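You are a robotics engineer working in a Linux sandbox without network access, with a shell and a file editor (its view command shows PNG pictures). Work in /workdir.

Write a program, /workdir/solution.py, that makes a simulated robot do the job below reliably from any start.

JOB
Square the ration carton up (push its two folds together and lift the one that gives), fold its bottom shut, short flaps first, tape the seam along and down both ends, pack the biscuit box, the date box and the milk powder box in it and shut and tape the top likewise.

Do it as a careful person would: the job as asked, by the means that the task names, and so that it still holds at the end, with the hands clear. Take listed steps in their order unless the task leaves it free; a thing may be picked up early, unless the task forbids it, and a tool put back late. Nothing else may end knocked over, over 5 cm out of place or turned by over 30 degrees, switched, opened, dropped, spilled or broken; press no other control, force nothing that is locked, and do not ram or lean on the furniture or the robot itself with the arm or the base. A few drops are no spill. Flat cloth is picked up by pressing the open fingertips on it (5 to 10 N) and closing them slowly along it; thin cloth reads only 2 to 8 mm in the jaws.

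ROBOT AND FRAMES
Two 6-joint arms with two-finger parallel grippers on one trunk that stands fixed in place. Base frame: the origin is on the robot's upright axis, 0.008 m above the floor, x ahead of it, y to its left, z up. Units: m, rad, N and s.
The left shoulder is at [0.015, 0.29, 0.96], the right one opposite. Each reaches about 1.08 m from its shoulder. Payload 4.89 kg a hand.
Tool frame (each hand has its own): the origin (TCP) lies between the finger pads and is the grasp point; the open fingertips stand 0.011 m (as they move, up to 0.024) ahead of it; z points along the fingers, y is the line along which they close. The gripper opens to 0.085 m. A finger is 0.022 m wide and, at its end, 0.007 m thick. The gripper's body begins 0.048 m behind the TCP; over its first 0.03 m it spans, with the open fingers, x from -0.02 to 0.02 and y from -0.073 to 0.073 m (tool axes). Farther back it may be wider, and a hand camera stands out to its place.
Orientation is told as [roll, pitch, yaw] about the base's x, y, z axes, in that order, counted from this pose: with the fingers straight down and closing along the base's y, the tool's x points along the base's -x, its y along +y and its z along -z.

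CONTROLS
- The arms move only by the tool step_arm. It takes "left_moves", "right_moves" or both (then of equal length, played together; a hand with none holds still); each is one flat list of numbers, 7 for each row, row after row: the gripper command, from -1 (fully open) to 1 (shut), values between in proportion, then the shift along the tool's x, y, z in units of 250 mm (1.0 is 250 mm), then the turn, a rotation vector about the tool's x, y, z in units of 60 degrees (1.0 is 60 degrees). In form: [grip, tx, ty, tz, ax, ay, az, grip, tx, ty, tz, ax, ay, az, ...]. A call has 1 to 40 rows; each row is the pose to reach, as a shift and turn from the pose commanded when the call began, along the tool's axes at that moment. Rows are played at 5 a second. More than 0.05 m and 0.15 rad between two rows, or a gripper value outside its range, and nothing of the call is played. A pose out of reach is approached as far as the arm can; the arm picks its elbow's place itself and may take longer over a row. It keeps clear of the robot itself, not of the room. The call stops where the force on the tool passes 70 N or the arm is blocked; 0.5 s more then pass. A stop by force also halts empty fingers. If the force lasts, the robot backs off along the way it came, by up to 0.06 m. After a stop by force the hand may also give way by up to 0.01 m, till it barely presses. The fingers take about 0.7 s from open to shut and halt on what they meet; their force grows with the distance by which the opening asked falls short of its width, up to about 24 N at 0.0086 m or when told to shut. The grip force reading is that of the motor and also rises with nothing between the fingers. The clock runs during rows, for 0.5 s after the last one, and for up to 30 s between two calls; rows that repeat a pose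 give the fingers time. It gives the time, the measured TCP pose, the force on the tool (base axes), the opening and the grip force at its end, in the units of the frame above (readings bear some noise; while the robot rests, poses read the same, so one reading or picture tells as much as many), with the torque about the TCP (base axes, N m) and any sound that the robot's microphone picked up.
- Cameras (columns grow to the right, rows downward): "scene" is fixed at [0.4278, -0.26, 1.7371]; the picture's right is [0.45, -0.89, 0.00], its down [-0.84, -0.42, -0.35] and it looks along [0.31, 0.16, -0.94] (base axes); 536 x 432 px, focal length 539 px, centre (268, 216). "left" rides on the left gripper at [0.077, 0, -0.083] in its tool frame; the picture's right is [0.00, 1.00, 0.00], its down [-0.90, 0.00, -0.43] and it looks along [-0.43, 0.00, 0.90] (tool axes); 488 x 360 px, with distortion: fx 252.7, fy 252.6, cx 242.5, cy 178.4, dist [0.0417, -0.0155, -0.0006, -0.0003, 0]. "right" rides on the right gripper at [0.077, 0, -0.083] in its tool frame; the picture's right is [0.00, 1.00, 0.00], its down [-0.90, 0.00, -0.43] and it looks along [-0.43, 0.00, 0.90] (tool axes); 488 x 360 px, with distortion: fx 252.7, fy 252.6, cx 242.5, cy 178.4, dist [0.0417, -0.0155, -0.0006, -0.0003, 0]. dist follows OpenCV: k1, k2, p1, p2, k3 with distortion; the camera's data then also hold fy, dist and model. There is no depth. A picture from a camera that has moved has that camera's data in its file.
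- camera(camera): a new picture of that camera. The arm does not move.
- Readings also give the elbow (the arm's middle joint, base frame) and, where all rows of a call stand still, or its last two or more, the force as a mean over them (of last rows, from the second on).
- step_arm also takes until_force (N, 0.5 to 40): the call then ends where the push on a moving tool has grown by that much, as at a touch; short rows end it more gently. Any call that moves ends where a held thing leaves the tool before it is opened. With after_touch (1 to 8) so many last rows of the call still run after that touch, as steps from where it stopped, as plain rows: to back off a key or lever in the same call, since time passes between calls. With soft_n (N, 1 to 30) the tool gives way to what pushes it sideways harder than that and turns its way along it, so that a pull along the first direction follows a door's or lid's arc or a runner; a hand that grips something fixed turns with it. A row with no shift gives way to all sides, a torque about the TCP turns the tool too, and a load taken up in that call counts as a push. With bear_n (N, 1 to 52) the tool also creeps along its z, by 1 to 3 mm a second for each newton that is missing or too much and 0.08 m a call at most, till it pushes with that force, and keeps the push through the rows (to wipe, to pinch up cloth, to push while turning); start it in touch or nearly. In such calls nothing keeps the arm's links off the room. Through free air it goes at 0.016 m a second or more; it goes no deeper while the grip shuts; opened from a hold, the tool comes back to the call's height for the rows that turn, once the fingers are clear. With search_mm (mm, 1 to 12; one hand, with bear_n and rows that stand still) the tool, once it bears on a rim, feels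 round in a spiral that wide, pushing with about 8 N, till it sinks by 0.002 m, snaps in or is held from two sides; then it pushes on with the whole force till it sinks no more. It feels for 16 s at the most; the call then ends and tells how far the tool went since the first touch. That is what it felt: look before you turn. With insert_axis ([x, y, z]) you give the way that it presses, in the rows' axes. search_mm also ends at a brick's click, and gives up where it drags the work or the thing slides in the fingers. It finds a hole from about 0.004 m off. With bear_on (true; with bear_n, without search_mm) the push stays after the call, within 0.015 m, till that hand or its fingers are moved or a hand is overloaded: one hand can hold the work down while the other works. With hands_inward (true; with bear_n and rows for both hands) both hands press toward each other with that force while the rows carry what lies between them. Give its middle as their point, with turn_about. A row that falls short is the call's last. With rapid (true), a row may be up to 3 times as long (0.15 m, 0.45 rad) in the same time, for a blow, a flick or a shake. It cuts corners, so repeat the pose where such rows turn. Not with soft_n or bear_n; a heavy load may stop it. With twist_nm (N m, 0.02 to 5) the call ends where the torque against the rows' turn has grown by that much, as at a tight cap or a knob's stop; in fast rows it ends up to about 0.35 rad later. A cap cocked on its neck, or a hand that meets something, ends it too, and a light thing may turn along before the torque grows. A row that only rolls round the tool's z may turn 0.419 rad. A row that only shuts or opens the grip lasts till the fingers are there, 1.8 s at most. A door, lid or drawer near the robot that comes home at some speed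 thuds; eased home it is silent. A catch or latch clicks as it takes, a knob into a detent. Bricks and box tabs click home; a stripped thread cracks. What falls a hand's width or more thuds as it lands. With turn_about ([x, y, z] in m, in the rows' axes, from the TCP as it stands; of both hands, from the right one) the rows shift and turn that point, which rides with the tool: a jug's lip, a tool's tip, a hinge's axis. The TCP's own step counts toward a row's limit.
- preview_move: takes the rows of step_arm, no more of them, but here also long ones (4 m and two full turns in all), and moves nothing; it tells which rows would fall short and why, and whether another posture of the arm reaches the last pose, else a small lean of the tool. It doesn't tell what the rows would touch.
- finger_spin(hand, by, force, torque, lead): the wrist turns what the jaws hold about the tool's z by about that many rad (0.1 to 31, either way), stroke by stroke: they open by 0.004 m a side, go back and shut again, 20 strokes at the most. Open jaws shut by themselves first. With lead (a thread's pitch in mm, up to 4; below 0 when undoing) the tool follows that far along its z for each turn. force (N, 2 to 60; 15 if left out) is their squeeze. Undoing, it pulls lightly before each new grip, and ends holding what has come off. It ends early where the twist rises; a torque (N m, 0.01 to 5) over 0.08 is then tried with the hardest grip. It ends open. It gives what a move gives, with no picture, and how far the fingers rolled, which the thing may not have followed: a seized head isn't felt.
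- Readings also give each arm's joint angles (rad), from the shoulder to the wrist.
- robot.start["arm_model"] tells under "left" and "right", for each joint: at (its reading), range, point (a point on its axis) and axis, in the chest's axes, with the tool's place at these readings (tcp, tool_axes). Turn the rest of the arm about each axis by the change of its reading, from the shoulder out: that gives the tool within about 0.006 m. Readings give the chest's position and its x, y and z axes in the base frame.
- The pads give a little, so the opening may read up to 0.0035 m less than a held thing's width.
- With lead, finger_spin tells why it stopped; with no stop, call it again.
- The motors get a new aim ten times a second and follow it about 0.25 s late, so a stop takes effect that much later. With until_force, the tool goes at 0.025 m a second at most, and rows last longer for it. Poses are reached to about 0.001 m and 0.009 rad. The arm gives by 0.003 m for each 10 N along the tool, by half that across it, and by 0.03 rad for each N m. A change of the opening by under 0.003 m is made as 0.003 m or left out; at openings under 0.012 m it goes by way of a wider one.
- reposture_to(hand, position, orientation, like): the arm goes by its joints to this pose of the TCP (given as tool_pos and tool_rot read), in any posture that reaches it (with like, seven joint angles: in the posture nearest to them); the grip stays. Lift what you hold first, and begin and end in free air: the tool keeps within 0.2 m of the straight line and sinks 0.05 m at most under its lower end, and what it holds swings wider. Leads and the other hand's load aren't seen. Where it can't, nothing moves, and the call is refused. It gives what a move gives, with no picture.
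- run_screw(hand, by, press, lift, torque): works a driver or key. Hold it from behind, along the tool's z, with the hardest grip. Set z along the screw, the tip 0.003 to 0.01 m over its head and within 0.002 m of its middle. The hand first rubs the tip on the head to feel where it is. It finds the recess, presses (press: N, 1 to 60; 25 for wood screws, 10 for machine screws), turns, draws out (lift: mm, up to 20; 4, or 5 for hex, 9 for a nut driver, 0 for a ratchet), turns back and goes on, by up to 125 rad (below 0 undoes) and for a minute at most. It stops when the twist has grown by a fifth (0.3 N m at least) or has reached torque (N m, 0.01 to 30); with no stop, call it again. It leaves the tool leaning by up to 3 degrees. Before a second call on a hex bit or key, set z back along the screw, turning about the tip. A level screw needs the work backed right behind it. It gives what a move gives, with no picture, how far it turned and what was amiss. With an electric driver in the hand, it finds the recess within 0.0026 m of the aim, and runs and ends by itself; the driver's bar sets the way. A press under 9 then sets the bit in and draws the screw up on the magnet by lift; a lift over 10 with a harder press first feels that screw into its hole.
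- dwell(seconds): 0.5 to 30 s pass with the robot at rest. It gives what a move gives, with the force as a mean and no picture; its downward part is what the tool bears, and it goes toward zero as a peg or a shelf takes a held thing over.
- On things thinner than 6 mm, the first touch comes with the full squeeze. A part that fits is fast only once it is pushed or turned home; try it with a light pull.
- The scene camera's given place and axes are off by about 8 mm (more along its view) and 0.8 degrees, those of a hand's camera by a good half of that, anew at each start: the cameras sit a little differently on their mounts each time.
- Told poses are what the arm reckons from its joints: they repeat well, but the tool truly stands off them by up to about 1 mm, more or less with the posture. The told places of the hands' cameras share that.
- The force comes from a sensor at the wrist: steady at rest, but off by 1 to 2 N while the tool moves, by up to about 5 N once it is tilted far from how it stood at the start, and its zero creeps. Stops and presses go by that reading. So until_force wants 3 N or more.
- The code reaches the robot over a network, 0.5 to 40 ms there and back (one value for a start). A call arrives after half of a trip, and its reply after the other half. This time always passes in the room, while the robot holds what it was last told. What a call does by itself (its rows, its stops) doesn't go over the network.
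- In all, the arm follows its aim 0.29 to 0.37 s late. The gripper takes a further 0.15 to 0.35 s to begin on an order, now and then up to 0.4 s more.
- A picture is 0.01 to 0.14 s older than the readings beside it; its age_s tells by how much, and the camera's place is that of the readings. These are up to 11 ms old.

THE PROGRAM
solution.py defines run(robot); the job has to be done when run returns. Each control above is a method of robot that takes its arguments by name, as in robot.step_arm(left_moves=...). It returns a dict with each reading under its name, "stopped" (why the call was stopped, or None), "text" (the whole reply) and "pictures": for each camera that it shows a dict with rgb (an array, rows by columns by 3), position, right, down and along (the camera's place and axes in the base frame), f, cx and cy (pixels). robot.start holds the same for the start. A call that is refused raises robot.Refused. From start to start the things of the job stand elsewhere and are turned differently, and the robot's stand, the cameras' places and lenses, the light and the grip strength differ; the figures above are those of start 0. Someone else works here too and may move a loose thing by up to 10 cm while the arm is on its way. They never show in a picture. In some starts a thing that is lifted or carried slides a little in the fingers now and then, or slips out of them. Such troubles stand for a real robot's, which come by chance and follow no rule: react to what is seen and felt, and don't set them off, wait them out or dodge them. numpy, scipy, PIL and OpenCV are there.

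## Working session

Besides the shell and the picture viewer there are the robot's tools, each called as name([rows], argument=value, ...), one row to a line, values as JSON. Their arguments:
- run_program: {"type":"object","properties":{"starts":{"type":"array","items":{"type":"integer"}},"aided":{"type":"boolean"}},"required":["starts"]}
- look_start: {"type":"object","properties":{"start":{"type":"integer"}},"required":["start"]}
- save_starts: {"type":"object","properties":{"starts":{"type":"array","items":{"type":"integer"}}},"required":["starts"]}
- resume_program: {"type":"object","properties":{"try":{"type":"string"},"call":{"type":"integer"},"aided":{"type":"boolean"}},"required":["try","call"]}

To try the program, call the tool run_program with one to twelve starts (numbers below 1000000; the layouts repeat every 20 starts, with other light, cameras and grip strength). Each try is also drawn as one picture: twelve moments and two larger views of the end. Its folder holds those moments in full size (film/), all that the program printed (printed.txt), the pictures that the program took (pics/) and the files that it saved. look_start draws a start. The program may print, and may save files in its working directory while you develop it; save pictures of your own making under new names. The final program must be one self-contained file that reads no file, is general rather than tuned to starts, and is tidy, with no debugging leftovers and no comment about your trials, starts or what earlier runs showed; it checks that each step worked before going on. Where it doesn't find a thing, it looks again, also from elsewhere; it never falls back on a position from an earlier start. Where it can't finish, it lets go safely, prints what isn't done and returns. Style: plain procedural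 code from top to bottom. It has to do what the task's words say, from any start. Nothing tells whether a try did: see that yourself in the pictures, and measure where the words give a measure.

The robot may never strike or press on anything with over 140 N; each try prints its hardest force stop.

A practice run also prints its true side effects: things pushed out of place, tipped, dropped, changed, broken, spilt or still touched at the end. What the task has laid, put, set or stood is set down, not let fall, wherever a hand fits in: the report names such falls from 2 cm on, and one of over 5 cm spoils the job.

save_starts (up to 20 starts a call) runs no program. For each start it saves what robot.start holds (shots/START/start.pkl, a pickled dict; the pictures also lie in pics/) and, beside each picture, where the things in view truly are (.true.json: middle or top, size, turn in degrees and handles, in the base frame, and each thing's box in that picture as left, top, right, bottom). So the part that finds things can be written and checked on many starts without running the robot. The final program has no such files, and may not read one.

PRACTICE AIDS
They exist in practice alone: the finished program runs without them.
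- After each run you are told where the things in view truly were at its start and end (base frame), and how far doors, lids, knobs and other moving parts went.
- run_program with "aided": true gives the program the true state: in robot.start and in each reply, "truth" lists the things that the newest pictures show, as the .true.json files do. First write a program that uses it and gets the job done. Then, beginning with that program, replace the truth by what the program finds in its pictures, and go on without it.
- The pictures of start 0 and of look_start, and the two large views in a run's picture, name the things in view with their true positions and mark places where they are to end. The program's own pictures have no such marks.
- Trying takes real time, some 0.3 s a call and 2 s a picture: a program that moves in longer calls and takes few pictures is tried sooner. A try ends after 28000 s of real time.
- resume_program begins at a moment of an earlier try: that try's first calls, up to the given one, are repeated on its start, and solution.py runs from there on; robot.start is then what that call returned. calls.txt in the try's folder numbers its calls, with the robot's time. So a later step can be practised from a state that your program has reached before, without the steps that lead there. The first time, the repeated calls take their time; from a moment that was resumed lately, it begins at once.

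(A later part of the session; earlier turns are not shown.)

```bash
cd /workdir && cat p1.py
```

```text
"""Square the ration carton up, shut and tape its bottom, pack three boxes, shut and tape its top.

A pose is a pair (TCP position, matrix of the tool's axes). A thing on the table is a block:
a dict of its foot's middle 'at', the level direction 'axis' of its length, and its 'size'.
"""
import contextlib
import itertools
import re

import cv2
import numpy as np
from scipy.spatial.transform import Rotation

UP = np.array([0.0, 0.0, 1.0])
SIDE = {'left': -1.0, 'right': 1.0}
JOINT_RANGE = np.array([[-2.967, 2.967], [-1.658, 1.954], [0.2, 2.862], [-1.151, 4.764], [0.2, 2.94], [-3.054, 3.054]])
CAMERA_ON_TOOL = np.array([0.077, 0.0, -0.083])
ROUGH_TABLE_HEIGHT = 0.74

# The carton: half lengths between its walls, and its outline in each way that it stands.
HALF_LENGTH, HALF_WIDTH, HALF_BOARD = 0.122, 0.087, 0.002
FLAT = (0.414, 0.272, 0.008)
TUBE = (0.248, 0.268, 0.177)
BOTTOM_OPEN = (0.248, 0.178, 0.271)
BOTTOM_SHUT = (0.248, 0.178, 0.189)
ON_END = (0.186, 0.178, 0.247)
TOP_OPEN = (0.248, 0.178, 0.187)
TOP_SHUT = (0.248, 0.178, 0.106)
BOXES = {'biscuit box': (0.12, 0.05, 0.036), 'date box': (0.09, 0.054, 0.032), 'milk powder box': (0.11, 0.052, 0.04)}
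LEAFLET = (0.42, 0.193, 0.265)

# The tape gun's axes: toward its roller, toward its roll, along the roll's axle. Places count from the roller.
GUN_SIZE = (0.307, 0.125, 0.058)
GUN_MIDDLE = np.array([-0.1415, 0.0505, -0.029])
GUN_HUB = np.array([-0.1065, 0.0595, 0.025])
GUN_HANDLE = np.array([-0.232, 0.033, 0.0])
GUN_GRIP = np.array([-0.192, 0.033, 0.003])
GUN_UPRIGHT, GUN_LEANING = -5, 55

S = {}
THINGS = {}


# ---------------------------------------------------------------- geometry

def unit(v):
    return np.asarray(v, float) / np.linalg.norm(v)


def level(v):
    return unit([v[0], v[1], 0.0])


def turn(axis, degrees):
    return Rotation.from_rotvec(unit(axis) * np.radians(degrees)).as_matrix()


def heading(degrees):
    return np.array([np.cos(np.radians(degrees)), np.sin(np.radians(degrees)), 0.0])


def leftward(v):
    return np.array([-v[1], v[0], 0.0])


def angle_from(a, b):
    return np.degrees(np.arctan2(leftward(a) @ b, a @ b))


def lean(toward, degrees):
    """Straight down, leant toward a level direction."""
    return -UP * np.cos(np.radians(degrees)) + level(toward) * np.sin(np.radians(degrees))


def frame(z, y):
    z = unit(z)
    y = unit(y - z * (y @ z))
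    return np.column_stack([np.cross(y, z), y, z])


def placed(point, axes, local):
    """The pose that puts this point of the tool at a point of the room."""
    return point - axes @ np.array(local, float), axes


def shifted(pose, by):
    return pose[0] + by, pose[1]


def resting(point, axes, normal, opening=0.0):
    """The pose with the fingertips just touching a plane, their middle over the point."""
    n = np.abs(axes.T @ normal)
    return placed(point + normal * (0.011 * n[0] + (opening / 2 + 0.007) * n[1]), axes, [0, 0, 0.024])


def block(at, axis, size):
    return {'at': np.array([at[0], at[1], S['table']]), 'axis': axis, 'size': size}


def block_axes(thing):
    return np.column_stack([thing['axis'], leftward(thing['axis']), UP])


def footprint(thing):
    grid = np.array(list(itertools.product(np.linspace(-0.5, 0.5, 9), np.linspace(-0.5, 0.5, 7), [0])))
    return thing['at'] + (grid * thing['size']) @ block_axes(thing).T


def distance(points, thing):
    """How far points lie outside a block; below zero inside it. The leaflet's face leans back from its foot."""
    local = (points - thing['at']) @ block_axes(thing)
    length, width, height = thing['size']
    beyond = np.stack([abs(local[..., 0]) - length / 2, abs(local[..., 1]) - width / 2, local[..., 2] - height], -1)
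    outside = np.linalg.norm(np.maximum(beyond, 0), axis=-1) + np.minimum(beyond.max(-1), 0)
    if thing['size'] == LEAFLET:
        return np.maximum(outside, 0.5 * local[..., 2] - 0.866 * (local[..., 1] + width / 2))
    return outside


def obstacles(*left_out):
    return [thing for name, thing in THINGS.items() if name not in (*left_out, *S['load'].values())]


def gun_hold():
    """The tool's axes in those of the gun that it holds."""
    return frame(lean(heading(0), S['slant']), heading(-90))


# ---------------------------------------------------------------- the arms' reach and bulk

def other(hand):
    return 'left' if hand == 'right' else 'right'


def shoulder(hand):
    return np.array([0.06, -0.42 * SIDE[hand], 0.96])


def joints(hand, pose):
    """The joint angles for a pose in the arm's usual posture, or None."""
    side, z = SIDE[hand], pose[1][:, 2]
    wrist = pose[0] - 0.242 * z - shoulder(hand)
    radius = np.hypot(wrist[0], wrist[1])
    if radius < 0.16:
        return None
    swing = np.arctan2(wrist[1], wrist[0]) - side * np.arcsin(0.134 / radius)
    ahead = heading(np.degrees(swing))
    link = unit(np.cross(z, leftward(ahead)))
    out, up = (wrist - 0.1 * link) @ ahead, wrist[2] - 0.1 * link[2]
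    cosine = (out ** 2 + up ** 2 - 0.425 ** 2 - 0.392 ** 2) / (2 * 0.425 * 0.392)
    if abs(cosine) > 1:
        return None
    elbow = np.arccos(cosine)
    lift = np.arctan2(out, up) - np.arctan2(0.392 * np.sin(elbow), 0.425 + 0.392 * cosine)
    bend = (lift + elbow + np.arctan2(link[2], link @ ahead) + 1.33) % (2 * np.pi) - 1.33
    tilt = np.arccos(np.clip(side * z @ leftward(ahead), -1, 1))
    roll = side * np.arctan2(np.cross(-link, pose[1][:, 0]) @ z, -link @ pose[1][:, 0])
    return np.array([side * swing, lift, elbow, bend, tilt, roll])


def balls(a, b, radius, count):
    return np.column_stack([np.linspace(a, b, count), np.full(count, radius)])


def arm_balls(hand, pose, load=None):
    """The arm, and the fingers or their load if named, as rows of x, y, z, radius; None out of reach."""
    q = joints(hand, pose)
    if q is None:
        return None
    p, (x, y, z) = pose[0], pose[1].T
    ahead = heading(np.degrees(SIDE[hand] * q[0]))
    aside = SIDE[hand] * leftward(ahead)
    elbow = shoulder(hand) + 0.425 * (np.sin(q[1]) * ahead + np.cos(q[1]) * UP)
    forearm = elbow + 0.392 * (np.sin(q[1] + q[2]) * ahead + np.cos(q[1] + q[2]) * UP)
    camera = p + pose[1] @ CAMERA_ON_TOOL
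    parts = [balls(shoulder(hand) + 0.138 * aside, elbow + 0.138 * aside, 0.055, 8), balls(elbow, forearm, 0.042, 9),
             balls(forearm - 0.013 * aside, forearm + 0.134 * aside, 0.046, 4),
             balls(p - 0.262 * z, p - 0.11 * z, 0.046, 5),
             balls(p - 0.055 * z - 0.05 * y, p - 0.055 * z + 0.05 * y, 0.022, 4), balls(camera, camera, 0.02, 1)]
    if load:
        parts.append(balls(p + 0.005 * z - 0.04 * y, p + 0.005 * z + 0.04 * y, 0.015, 4))
    if load in BOXES:
        parts.append(balls(p - 0.04 * x, p + 0.04 * x, 0.035, 3))
    if load == 'tape gun':
        places = p + (np.array([[0, 0, 0], [-0.28, 0.033, 0], GUN_HUB * [1, 1, 0]]) - GUN_GRIP) @ gun_hold() @ pose[1].T
        parts += [balls(places[0], places[1], 0.028, 8), balls(places[2], places[2], 0.062, 1)]
    return np.vstack(parts)


def arms_apart(a, b):
    """The gap between two arms. The robot keeps a wider berth around their upper links."""
    gaps = np.linalg.norm(a[:, None, :3] - b[None, :, :3], axis=2) - a[:, None, 3] - b[None, :, 3]
    return min(gaps.min() + 0.01, gaps[:8].min() - 0.025, gaps[:, :8].min() - 0.025)


def room(hand, pose, load=None, others=(), other_arm=None):
    """The arm's least distance from its joints' limits, the table, the robot's stand and mast and the others."""
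    arm = arm_balls(hand, pose, load)
    if arm is None:
        return -1.0
    points, q = arm[:, :3], joints(hand, pose)
    gaps = [points[:, 2] - S['table'], np.maximum(points[:, 0] - 0.18, points[:, 2] - 0.8),
            np.hypot(points[:, 0] + 0.13, points[:, 1]) - 0.08]
    gaps += [distance(points, thing) for thing in others]
    least = min((np.min(gaps, axis=0) - arm[:, 3]).min(), 0.1 * q[2] ** 2, 0.3 * min(*(q - JOINT_RANGE[:, 0]), *(JOINT_RANGE[:, 1] - q)))
    return least if other_arm is None else min(least, arms_apart(arm, other_arm))


# ---------------------------------------------------------------- moving

def require(condition, trouble):
    if not condition:
        raise RuntimeError(trouble)


def measured(hand):
    reply = S['reply']
    axes = Rotation.from_euler('xyz', reply[hand + '_tool_rot']).as_matrix() @ np.diag([-1.0, 1.0, -1.0])
    return np.array(reply[hand + '_tool_pos']), axes


def tare(*hands):
    for hand in hands:
        S['zero'][hand] = np.array(S['reply'][hand + '_wrist_force'])


def push(ways):
    """How hard the hands push along their ways, over their last reading in free air."""
    return np.mean([(S['zero'][hand] - S['reply'][hand + '_wrist_force']) @ way for hand, way in ways.items()])


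def rows(hand, poses):
    start, axes = S[hand]
    numbers = []
    for position, orientation in poses:
        numbers += [1 - 2 * S['opening'][hand] / 0.085, *(axes.T @ (position - start) / 0.25),
                    *(Rotation.from_matrix(axes.T @ orientation).as_rotvec() / np.radians(60))]
    return [float(number) for number in numbers]


def play(paths, until_force=None):
    """Move each hand through its list of poses. Tells whether a touch ended the move."""
    options = {'until_force': until_force} if until_force else {}
    done = 0
    while done < len(next(iter(paths.values()))):
        part = {hand: poses[done:done + 40] for hand, poses in paths.items()}
        reply = S['reply'] = S['robot'].step_arm(**{hand + '_moves': rows(hand, part[hand]) for hand in part}, **options)
        S['heard'] += re.findall(r'\w+', ' '.join(re.findall(r'heard: (.*)', reply['text'])))
        stop = reply['stopped']
        for hand in SIDE:
            if stop or hand + ' hand out of reach' in reply['text']:
                S[hand] = measured(hand)
            elif hand in part:
                S[hand] = part[hand][-1]
        if not stop:
            require(all(np.linalg.norm(S[h][0] - part[h][-1][0]) < 0.01 for h in part), 'a pose was out of reach')
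            done += 40
        elif 'left the tool' in stop:
            done += max(int(re.search(r'row (\d+)', stop).group(1)) - 2, 0)
        else:
            require(until_force and 'limit' not in stop and 'blocked' not in stop, stop)
            return True
        for hand, load in S['load'].items():
            if load and not holding(hand):
                S['load'][hand] = None
                raise RuntimeError('the %s slipped out of the fingers' % load)
    return False


def holding(hand):
    width, force = S['reply'][hand + '_grip_width'], S['reply'][hand + '_gripper_force']
    return force > 2 if S['opening'][hand] > 0 else width > 0.0015


def move(goals, step=0.04, until_force=None):
    """Move each hand straight to its pose, by at most this step a row."""
    turns = {hand: Rotation.from_matrix(S[hand][1].T @ goal[1]).as_rotvec() for hand, goal in goals.items()}
    count = 1 + int(max(max(np.linalg.norm(goals[h][0] - S[h][0]) / step, np.linalg.norm(turns[h]) / 0.13) for h in goals))
    return play({h: [(S[h][0] + (goals[h][0] - S[h][0]) * t, S[h][1] @ Rotation.from_rotvec(turns[h] * t).as_matrix())
                     for t in np.arange(1, count + 1) / count] for h in goals}, until_force)


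def nudge(shifts, step=0.04, until_force=None):
    return move({hand: shifted(S[hand], by) for hand, by in shifts.items()}, step, until_force)


def approach(goals):
    require(not move(goals, 0.005, 7), 'the fingers met something on their way')


def grip(openings):
    S['opening'].update(openings)
    play({hand: [S[hand]] for hand in openings})


def touch_down(hand, depth, force=4):
    return nudge({hand: -depth * UP}, 0.002, force)


def press(ways, force, reach=0.025):
    """Creep the hands along their ways till they push with this force."""
    gone = 0.0
    for _ in range(25):
        missing = force - push(ways)
        if abs(missing) < 0.7 + 0.06 * force:
            return
        step = np.clip(missing * 0.00035, -0.005, 0.005)
        gone += step
        require(abs(gone) < reach, 'a hand did not find the surface that it was to press on')
        nudge({hand: way * step for hand, way in ways.items()}, 0.002)


def leg(hand, start, goal):
    """Poses on a straight line, with the last joint rolling evenly within its range."""
    ends = joints(hand, start), joints(hand, goal)
    if ends[0] is None or ends[1] is None:
        return None
    pivot = np.cross(start[1][:, 2], goal[1][:, 2]) + 1e-9
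    tilt = np.arctan2(np.linalg.norm(pivot), start[1][:, 2] @ goal[1][:, 2])
    spin = tilt + abs(ends[1][5] - ends[0][5]) + abs(ends[1][0] - ends[0][0])
    count = 1 + int(max(np.linalg.norm(goal[0] - start[0]) / 0.035, spin / 0.11))
    poses = [start]
    for t in np.arange(1, count + 1) / count:
        position, axes = start[0] + (goal[0] - start[0]) * t, turn(pivot, np.degrees(tilt) * t) @ start[1]
        q = joints(hand, (position, axes))
        if q is None:
            return None
        axes = axes @ turn(UP, np.degrees(SIDE[hand] * (ends[0][5] + (ends[1][5] - ends[0][5]) * t - q[5])))
        if Rotation.from_matrix(poses[-1][1].T @ axes).magnitude() > 0.148:
            return None
        poses.append((position, axes))
    return poses[1:]


def home(hand):
    return np.array([0.42, -0.05 - 0.5 * SIDE[hand], 1.2]), frame(-UP, heading(90))


def surroundings(hand):
    idle = other(hand)
    return S['load'][hand] or 'fingers', obstacles(), arm_balls(idle, S[idle], S['load'][idle] or 'fingers')


def go(hand, goal):
    """Travel through free air, by the first of some routes that keeps clear of everything."""
    start, around = S[hand], surroundings(hand)
    wanted = min(0.03, room(hand, start, *around), room(hand, goal, *around)) - 0.004
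    routes = [[]]
    for back, height in itertools.product((0, 0.06), S['table'] + np.array([0.16, 0.26, 0.36, 0.46, 0.56])):
        a, b = (shifted(pose, max(height - pose[0][2], 0.01) * UP + back * level(shoulder(hand) - pose[0])) for pose in (start, goal))
        routes += [[a], [b], [a, b]]
    routes += [route[:1] + [home(hand)] + route[1:] for route in routes]
    best, best_room = None, min(wanted, 0.0) - 0.004
    for route in routes:
        legs = [leg(hand, a, b) for a, b in zip([start] + route, route + [goal])]
        if all(legs):
            path = sum(legs, [])
            least = min(room(hand, pose, *around) for pose in path)
            if least > best_room:
                best, best_room = path, least
            if least >= wanted:
                break
    require(best, 'no clear way for the %s hand' % hand)
    play({hand: best + [goal]})
    if np.linalg.norm(measured(hand)[0] - goal[0]) > 0.0015:
        S[hand] = measured(hand)[0], goal[1]
        move({hand: goal})


def go_home(*hands):
    for hand in hands:
        if np.linalg.norm(S[hand][0] - home(hand)[0]) > 0.01:
            go(hand, home(hand))


# ---------------------------------------------------------------- seeing

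def picture(camera):
    """A new picture, with its brightness and its tint (log red over green, green over blue) freed of the cast."""
    pic = dict(S['robot'].camera(camera=camera)['pictures'][camera])
    pic['position'] = pic['position'] + (measured(camera)[1] if camera in SIDE else np.eye(3)) @ S['mount'][camera]
    logs = np.log(cv2.GaussianBlur(pic['rgb'].astype(np.float32), (0, 0), 0.8) + 8)
    tint = logs[..., :2] - logs[..., 1:]
    if camera not in S['cast']:
        lit = tint[(pic['rgb'].max(2) > 50) & (pic['rgb'].max(2) < 245)]
        S['cast'][camera] = np.zeros(2)
        for spread in (0.25, 0.12, 0.08):
            S['cast'][camera] = np.median(lit[np.linalg.norm(lit - S['cast'][camera], axis=1) < spread], axis=0)
    pic['tint'], pic['light'] = tint - S['cast'][camera], logs[..., 0].copy()
    return pic


def project(pic, points):
    d = points - pic['position']
    depth = np.maximum(d @ pic['along'], 1e-3)
    x, y = d @ pic['right'] / depth, d @ pic['down'] / depth
    if 'dist' in pic:
        k1, k2, p1, p2, k3 = pic['dist']
        r2 = np.minimum(x * x + y * y, 2.5)
        radial = 1 + r2 * (k1 + r2 * (k2 + r2 * k3))
        x, y = x * radial + 2 * p1 * x * y + p2 * (r2 + 2 * x * x), y * radial + p1 * (r2 + 2 * y * y) + 2 * p2 * x * y
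    return pic['f'] * x + pic['cx'], pic.get('fy', pic['f']) * y + pic['cy']


def sample(pic, image, points, outside=0.0):
    """The image's values where a two-way array of points shows in the picture."""
    u, v = (np.clip(w, -9, 9999).astype(np.float32) for w in project(pic, points))
    return cv2.remap(image.astype(np.float32), u, v, cv2.INTER_LINEAR, borderValue=outside)


def plane(middle, axis, half, cell):
    """A level grid of points; its columns run along the axis."""
    marks = np.arange(-int(half / cell), int(half / cell) + 1) * cell
    return middle + marks[None, :, None] * axis + marks[:, None, None] * leftward(axis)


def colour(pic, name):
    """Where the picture has a thing's colour, from 0 to 1. A box's white label counts as the box."""
    a, b = pic['tint'][..., 0], pic['tint'][..., 1]
    if name == 'carton':
        return np.clip((a + b - 0.16) / 0.2, 0, 1) * ((b < 2.8 * a) & (b > 0.6 * a))
    if name == 'tape gun':
        return (a > 0.25) & (b < 0.45 * a)
    mask = {'biscuit box': (b > 0.42) & (b > 3 * abs(a)), 'date box': (a < -0.15) & (b > 0.1),
            'milk powder box': (a < -0.12) & (b < -0.2) & (b < 0.45 * a - 0.1)}[name].astype(np.uint8)
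    mask = cv2.morphologyEx(mask, cv2.MORPH_CLOSE, np.ones((5, 5), np.uint8))
    for contour in cv2.findContours(mask, cv2.RETR_EXTERNAL, cv2.CHAIN_APPROX_SIMPLE)[0]:
        cv2.fillConvexPoly(mask, cv2.convexHull(contour), 1)
    return mask


def ring_contrast(cover, length, width, ring):
    """At each cell, the cover just inside a rectangle about it less the cover just outside. Sizes are in cells."""
    shapes = [(2 * round(length / 2) + 1 + 2 * more, 2 * round(width / 2) + 1 + 2 * more) for more in (-ring, 0, ring)]
    sums = [cv2.boxFilter(cover, -1, shape, normalize=False, borderType=cv2.BORDER_CONSTANT) for shape in shapes]
    areas = np.prod(shapes, axis=1)
    return (sums[1] - sums[0]) / (areas[1] - areas[0]) - (sums[2] - sums[1]) / (areas[2] - areas[1])


def fit_outline(pic, mask, guess, reach, spread, heights):
    """The block near the guess whose outline at these heights fits the mask best, with a 'fit' from 0 to 1."""
    length, width, _ = guess['size']
    coarse = min(width / 10, 0.008)
    best = guess
    for ring, within, angles, slacks in ((2, reach, np.arange(-spread, spread + 1, 5), [0]),
                                         (10, 2 * coarse, np.arange(-4, 4.1, 0.5) if spread else [0], range(-6, 7, 2))):
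        around, best, cell = best, {'fit': -np.inf}, 2 * coarse / ring
        for angle in angles:
            axis = turn(UP, angle) @ around['axis']
            points = plane(block(around['at'], axis, None)['at'], axis, within + length / 2 + 4 * coarse, cell)
            cover = np.min([sample(pic, mask, points + height * UP, 0.5) for height in heights], axis=0)
            cover = cv2.GaussianBlur(cover, (0, 0), 0.2 * ring)
            beyond = np.linalg.norm((points - around['at'])[..., :2], axis=-1) > within
            for slack in slacks:
                fit = ring_contrast(cover, length / cell + slack, width / cell + slack, ring) - beyond
                peak = np.unravel_index(fit.argmax(), fit.shape)
                if fit[peak] > best['fit']:
                    best = dict(block(points[peak], axis, guess['size']), fit=fit[peak])
    return best


def see_gun(pic, near, reach):
    """The gun, from the red hub of its roll and its red handle."""
    mask, height = colour(pic, 'tape gun'), GUN_HUB[2] - GUN_MIDDLE[2]
    hub = fit_outline(pic, mask, block(near, heading(0), (0.068, 0.068, height)), reach, 0, [height])
    angles = np.arange(0, 360, 0.5)
    grid = GUN_HANDLE - GUN_HUB + list(itertools.product(np.linspace(-0.04, 0.05, 10), np.linspace(-0.014, 0.014, 9), [0]))
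    cover = sample(pic, mask, np.array([hub['at'] + height * UP + grid @ turn(UP, a).T for a in angles])).mean(1)
    weights = np.maximum(cover - 0.5 * cover.max(), 1e-9) * (np.cos(np.radians(angles - angles[cover.argmax()])) > 0.9)
    gun = block(hub['at'], unit(weights @ [heading(a) for a in angles]), GUN_SIZE)
    gun['at'] += block_axes(gun) @ ((GUN_MIDDLE - GUN_HUB) * [1, 1, 0])
    return dict(gun, fit=min(hub['fit'] + 0.1, cover.max()))


def see_leaflet(pic, carton):
    """The leaflet behind the carton, from its two rows of four brown drawings on blank paper."""
    columns, lines = np.array([-0.153, -0.051, 0.051, 0.153]), np.array([0.22, 0.635])
    drawings = [*itertools.product([*(columns - 0.028), *(columns + 0.028)], lines),
                *itertools.product(columns, [*(lines - 0.075), *(lines + 0.075)])]
    paper = [*itertools.product(columns, [0.04, 0.42, 0.85]), *itertools.product([-0.25, -0.21, -0.102, 0, 0.102, 0.21, 0.25], lines)]
    mask = np.clip(pic['tint'].min(2) / 0.15, 0, 1)
    cv2.fillConvexPoly(mask, cv2.convexHull(np.column_stack(project(pic, footprint(carton))).astype(np.int32)), 0)
    mask = cv2.GaussianBlur(mask, (0, 0), 2)
    feet = plane(carton['at'] + 0.3 * leftward(carton['axis']), carton['axis'], 0.25, 0.005)
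    best = {'fit': -np.inf}
    for angle in np.arange(-40, 41, 1.5):
        axis = turn(UP, angle) @ carton['axis']
        slope = 0.15 * leftward(axis) + LEAFLET[2] * UP
        brown, blank = (np.mean([sample(pic, mask, feet + x * axis + v * slope) for x, v in spots], axis=0)
                        for spots in (drawings, paper))
        fit = 1.3 * (brown - blank)
        if fit.max() > best['fit']:
            foot = feet[np.unravel_index(fit.argmax(), fit.shape)]
            best = dict(block(foot + LEAFLET[1] / 2 * leftward(axis), axis, LEAFLET), fit=fit.max())
    return best


def see(pic, name, guess, reach):
    """The thing as this picture shows it within reach of the guess, or None."""
    height = guess['size'][2]
    if name == 'tape gun':
        found = see_gun(pic, guess['at'], reach + 0.04)
    elif name == 'leaflet':
        found = see_leaflet(pic, THINGS['carton'])
    elif name == 'carton':
        found = fit_outline(pic, colour(pic, name), guess, reach, 60 if guess['size'] == FLAT else 40, [height])
    else:
        found = fit_outline(pic, colour(pic, name), dict(guess, size=BOXES[name]), reach, 90, [0, BOXES[name][2]])
    on_table = 'table top' not in S or distance(found['at'], S['table top']) < 0.05
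    return found if found['fit'] > 0.35 and on_table else None


def edge_lengths(pic, points):
    """For each row of a grid on the table, over how many cells a straight edge runs along it and is in view."""
    light = sample(pic, pic['light'], points)
    shown = cv2.erode(sample(pic, np.ones_like(pic['light']), points), np.ones((5, 5))) > 0.99
    across, along = (cv2.blur(cv2.Sobel(light, -1, *order), (9, 1)) / 8 for order in ((0, 1), (1, 0)))
    sharp = abs(across) > 1.6 * cv2.blur(abs(across), (1, 11)) + 0.004
    edge = cv2.dilate((sharp & (abs(across) > 3 * abs(along))).astype(np.uint8), np.ones((2, 1)))
    return (edge * shown).sum(1), shown.sum(1)


def see_table(pics):
    """The table's top as a block: out from the things on it to the first long edge, or as far as it is in view."""
    cell, half = 0.004, 0.9
    leaflet = THINGS['leaflet']
    middle = (THINGS['carton']['at'] + leaflet['at']) / 2
    places = np.array([thing['at'] for thing in THINGS.values()]) - middle

    def edge(out, width):
        first = (places @ out).max() + 0.02
        marks = np.arange(first, half, cell)
        points = middle + marks[:, None, None] * out + np.arange(-width, width, cell)[None, :, None] * leftward(out)
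        lengths = np.array([edge_lengths(pic, points) for pic in pics])
        share = (lengths[:, 0] / np.maximum(lengths[:, 1], 0.3 / cell)).max(0)
        ends = (share > max(0.55, 0.8 * share.max())) | (lengths[:, 1].max(0) < 0.15 / cell) | (marks == marks[-1])
        return share.max(), marks[ends.argmax()]

    turns = [turn(UP, angle) @ leaflet['axis'] for angle in np.arange(-16, 16.1, 0.4)]
    right = max(turns, key=lambda axis: edge(-leftward(axis), 0.45)[0] + edge(leftward(axis), 0.6)[0])
    back = leftward(right)
    to_right, to_left, to_back, to_front = (edge(*way)[1] for way in ((right, 0.25), (-right, 0.25), (back, 0.6), (-back, 0.45)))
    to_back = min(to_back, (footprint(leaflet) @ back).max() - middle @ back)
    centre = middle + right * (to_right - to_left) / 2 + back * (to_back - to_front) / 2
    return block(centre, right, (to_right + to_left, to_back + to_front, 1.0))
```

```bash
cd /workdir && cat p2.py
```

```text
# ---------------------------------------------------------------- the poses of the job

def viewpoint(hand, thing, axes=None):
    """The hand's camera straight over the thing, or as near to that as the arm reaches, its rows along one of the axes."""
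    length, width, height = thing['size']
    eye = thing['at'] + (height + 0.2 + 0.58 * max(width, 0.65 * length)) * UP
    for back in np.arange(0, 0.3, 0.02):
        poses = [placed(eye + back * level(shoulder(hand) - eye), frame(lean(leftward(y), 17), y), CAMERA_ON_TOOL)
                 for y in axes or (thing['axis'], -thing['axis'])]
        poses = [pose for pose in poses if room(hand, pose, *surroundings(hand)) > 0.015]
        if poses:
            return min(poses, key=lambda pose: abs(joints(hand, pose)[5]))
    raise RuntimeError('the %s hand cannot get its camera over the place' % hand)


def flat_pose(hand, flat, out, height, tilt=0):
    """The fingertips' inner edges this far out from the flat carton's middle."""
    outward = SIDE[hand] * flat['axis']
    return placed(flat['at'] + out * outward + height * UP, frame(lean(-outward, tilt), -leftward(outward)), [-0.011, 0, 0.022])


def fold_pose(hand, flat, angle, push=0.0):
    """The left fingers at the fold that stays; the right ones at the fold that rises, then on the wall under it."""
    if hand == 'left':
        return flat_pose(hand, flat, FLAT[0] / 2 - push, 0.0015, np.interp(angle, [35, 70], [0, 20]))
    out = np.interp(angle, [90, 100], [0.17, 0.15]) * np.cos(np.radians(angle))
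    height = np.interp(angle, [50, 90], [0.17, 0.155]) * np.sin(np.radians(angle)) - np.interp(angle, [90, 135], [0.006, 0])
    return flat_pose(hand, flat, FLAT[0] / 2 - 0.17 + out - push, height)


def pin_pose(flat, out, height):
    """The left fingers in the carton's near mouth, over the flap that lies on the table."""
    inward = leftward(flat['axis'])
    point = flat['at'] - 0.035 * flat['axis'] - out * inward + height * UP
    return placed(point, frame(lean(inward, np.interp(out, [0.12, 0.16], [45, 25])), -flat['axis']), [0.011, 0, 0.022])


def roll_pose(hand, middle, across, half, angle):
    """The fingertips on a wall, half a span from the carton's middle, turned about the line between the hands."""
    outward = SIDE[hand] * across
    axes = turn(across, angle) @ frame(lean(-outward, 40), -leftward(outward))
    return placed(middle + half * outward, axes, [-0.011, 0, 0.019])


def rim(carton):
    """The middle between the creases of the upper short flaps."""
    return carton['at'] + (0.184 if carton['size'] in (BOTTOM_OPEN, BOTTOM_SHUT) else 0.101) * UP


def carry_pose(hand, carton, lift):
    """The fingers around an upright short flap. A standing carton's axis points to the left hand's end."""
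    return rim(carton) - SIDE[hand] * HALF_LENGTH * carton['axis'] + (0.068 + lift) * UP, frame(-UP, carton['axis'])


def flap_point(hinge, out, angle, radius, gap):
    """A point over the outer face of a flap that is folded in by this angle, and that face's normal."""
    folding = turn(leftward(out), -angle)
    return hinge + folding @ (radius * UP + (HALF_BOARD + gap) * out), folding @ out


def flap_pose(carton, flap, angle, gap=0.0):
    """The fingers on one of the four flaps, or pinching the near corner of the right one."""
    near, right = carton['axis'], leftward(carton['axis'])
    short, long = rim(carton), rim(carton) + 2 * HALF_BOARD * UP
    if flap == 'near':
        point, normal = flap_point(short + HALF_LENGTH * near, near, angle, np.interp(angle, [0, 90], [0.06, 0.04]), gap)
        return resting(point, frame(lean(-near, 45), -right), normal)
    if flap == 'far':
        radius = np.interp(angle, [40, 90], [0.068, 0.0795])
        point, _ = flap_point(short - HALF_LENGTH * near - 0.011 * right, -near, angle, radius, gap)
        return placed(point, frame(lean(right, 10), near), [-0.011, -0.0425, 0.011])
    if flap == 'right':
        point, normal = flap_point(long + HALF_WIDTH * right - 0.03 * near, right, angle, 0.06, gap)
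        return resting(point, frame(lean(-right, 30), near), normal)
    if flap == 'left':
        radius = np.interp(angle, [40, 90], [0.07, 0.062])
        point, _ = flap_point(long - HALF_WIDTH * right + 0.055 * near, -right, angle, radius, gap)
        return placed(point, frame(lean(-near, 20), -right), [0.011, 0.025, 0.021])
    point, _ = flap_point(long + HALF_WIDTH * right + 0.105 * near, right, angle, 0.075, -HALF_BOARD)
    return placed(point, turn(near, angle) @ frame(lean(-near, 40), -right), [0, 0, gap])


def steady_pose(carton, gap):
    """The left fingers on the shut carton, beside the seam."""
    near, right = carton['axis'], leftward(carton['axis'])
    return resting(rim(carton) + (0.006 + gap) * UP - 0.06 * right + 0.03 * near, frame(lean(right, 40), near), UP)


def gun_pose(roller, axes):
    return roller + axes @ GUN_GRIP, axes @ gun_hold()


def tape_pose(carton, along, height, tilt):
    """The gun's roller this far from the middle of the seam, its handle tilted toward the near end."""
    near = carton['axis']
    forward, axle = lean(-near, tilt), leftward(near)
    return gun_pose(rim(carton) + along * near + (0.006 + height) * UP, np.column_stack([forward, np.cross(axle, forward), axle]))


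def box_pose(box, tilt, lift):
    """The fingers across a box, a little past its middle, so that it hangs centred under the hand's bulk."""
    point = box['at'] + 0.01 * box['axis'] + (box['size'][2] - 0.008 + lift) * UP
    return point, frame(lean(box['axis'], tilt), leftward(box['axis']))


def berth(carton, size, along):
    """A box lying across the floor of the carton."""
    across = leftward(carton['axis'])
    return {'at': carton['at'] + along * carton['axis'] + 0.008 * across + 0.008 * UP, 'axis': across, 'size': size}


# ---------------------------------------------------------------- choosing places

def grown(thing, by_length, by_width):
    length, width, height = thing['size']
    return dict(thing, size=(length + 2 * by_length, width + 2 * by_width, height))


def clearances(thing, others=(), overhang=0.0):
    """How far a thing stands from the table's edges, the leaflet, the tape gun and each of the others."""
    points = footprint(thing)
    yield overhang - distance(points, S['table top']).max()
    for neighbour in (THINGS['leaflet'], grown(THINGS['tape gun'], 0.02, 0.02), *others):
        yield distance(points, neighbour).min()


def exceed(gaps, margin):
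    return all(gap > margin for gap in gaps)


def offset(a, b):
    """How far the ends of a carton have to go from one place to the other."""
    return np.linalg.norm(a['at'] - b['at']) + 0.2 * np.linalg.norm(a['axis'] - b['axis'])


def between(a, b, share):
    axis = turn(UP, share * angle_from(a['axis'], b['axis'])) @ a['axis']
    return block(a['at'] + share * (b['at'] - a['at']), axis, a['size'])


def places_near(thing, step, reach, angles):
    """Places around a thing, the nearest first."""
    marks = np.arange(-reach, reach + step / 2, step)
    axes = [turn(UP, angle) @ thing['axis'] for angle in angles]
    places = [block(thing['at'] + [x, y, 0], axis, thing['size']) for x, y, axis in itertools.product(marks, marks, axes)]
    return sorted(places, key=lambda place: offset(place, thing))


def squaring_poses(flat):
    """The tightest moments from squaring to carrying: the left pose, the right pose and the right hand's load."""
    tube = block(flat['at'] - HALF_WIDTH * flat['axis'], -flat['axis'], BOTTOM_OPEN)
    for angle in (3, 90, 145):
        yield pin_pose(flat, 0.12, 0.02), fold_pose('right', flat, angle), None
    yield pin_pose(flat, 0.14, 0.033), home('right'), None
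    yield pin_pose(flat, 0.165, 0.06), home('right'), None
    yield fold_pose('left', flat, 3), fold_pose('right', flat, 3), None
    for height, angle in ((0.089, 40), (0.136, -50), (0.21, -50)):
        yield *(roll_pose(hand, tube['at'] + height * UP, flat['axis'], 0.16, angle) for hand in SIDE), None
    yield *(carry_pose(hand, tube, 0.07) for hand in SIDE), None


def closing_poses(site):
    """The same for shutting, taping, turning over and packing."""
    for size in (TOP_OPEN, BOTTOM_OPEN):
        carton = dict(site, size=size)
        yield flap_pose(carton, 'left', 90), tape_pose(carton, -0.145, -0.05, GUN_UPRIGHT), 'tape gun'
        yield flap_pose(carton, 'left', 90), tape_pose(carton, -0.01, 0.012, GUN_UPRIGHT), None
        yield steady_pose(carton, 0), tape_pose(carton, 0.145, -0.05, GUN_LEANING), None
        yield steady_pose(carton, 0), tape_pose(carton, 0.145, 0.012, GUN_UPRIGHT), None
        yield flap_pose(carton, 'near', 0, 0.02), flap_pose(carton, 'far', 0, 0.02), 'fingers'
        yield flap_pose(carton, 'corner', 62, 0.06), flap_pose(carton, 'right', 62), None
        yield flap_pose(carton, 'left', 30), flap_pose(carton, 'right', 90), None
        yield *(carry_pose(hand, carton, 0.07) for hand in SIDE), None
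    for height, angle in ((0.124, 40), (0.054, -50), (0.21, -50)):
        yield *(roll_pose(hand, site['at'] + height * UP, leftward(site['axis']), 0.13, angle) for hand in SIDE), None
    yield box_pose(berth(site, BOXES['date box'], -0.04), 0, 0), home('right'), None


def site_gaps(site, poses):
    """The gaps that are left around the carton and the arms at a site."""
    fixed = obstacles('carton', *BOXES)
    yield from clearances(site, overhang=0.01)
    for left, right, load in poses(site):
        yield room('left', left, None, fixed)
        yield room('right', right, load, fixed, arm_balls('left', left))
    if site['size'] == FLAT:
        links = arm_balls('left', pin_pose(site, 0.12, 0.004))[:21]
        yield (distance(links[:, :3], dict(site, size=(FLAT[0], *TUBE[1:]))) - links[:, 3]).min()


def low_parts(site, poses):
    """The patches of the table where the hands come lower than a box is high."""
    parts = np.vstack([arm_balls(hand, pose, load if hand == 'right' and load else 'fingers')
                       for *pair, load in poses(site) for hand, pose in zip(SIDE, pair)])
    return [block(part, site['axis'], (2 * part[3] + 0.01, 2 * part[3] + 0.01, 1.0))
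            for part in parts if part[2] - part[3] < S['table'] + 0.055]


def find_site(wish, poses):
    """The place nearest to the wish that leaves ample room for these poses, or else the one that leaves most."""
    best, margin = wish, -0.03
    for step, reach, angles in ((0.02, 0.3, range(-30, 31, 10)), (0.005, 0.03, range(-8, 9, 2))):
        for site in places_near(best, step, reach, angles):
            if exceed(site_gaps(site, poses), margin + 0.001):
                best, margin = site, min(site_gaps(site, poses))
                if margin > 0.022:
                    return best
    require(margin > -0.005, 'there is no room on the table to work on the carton')
    return best
```

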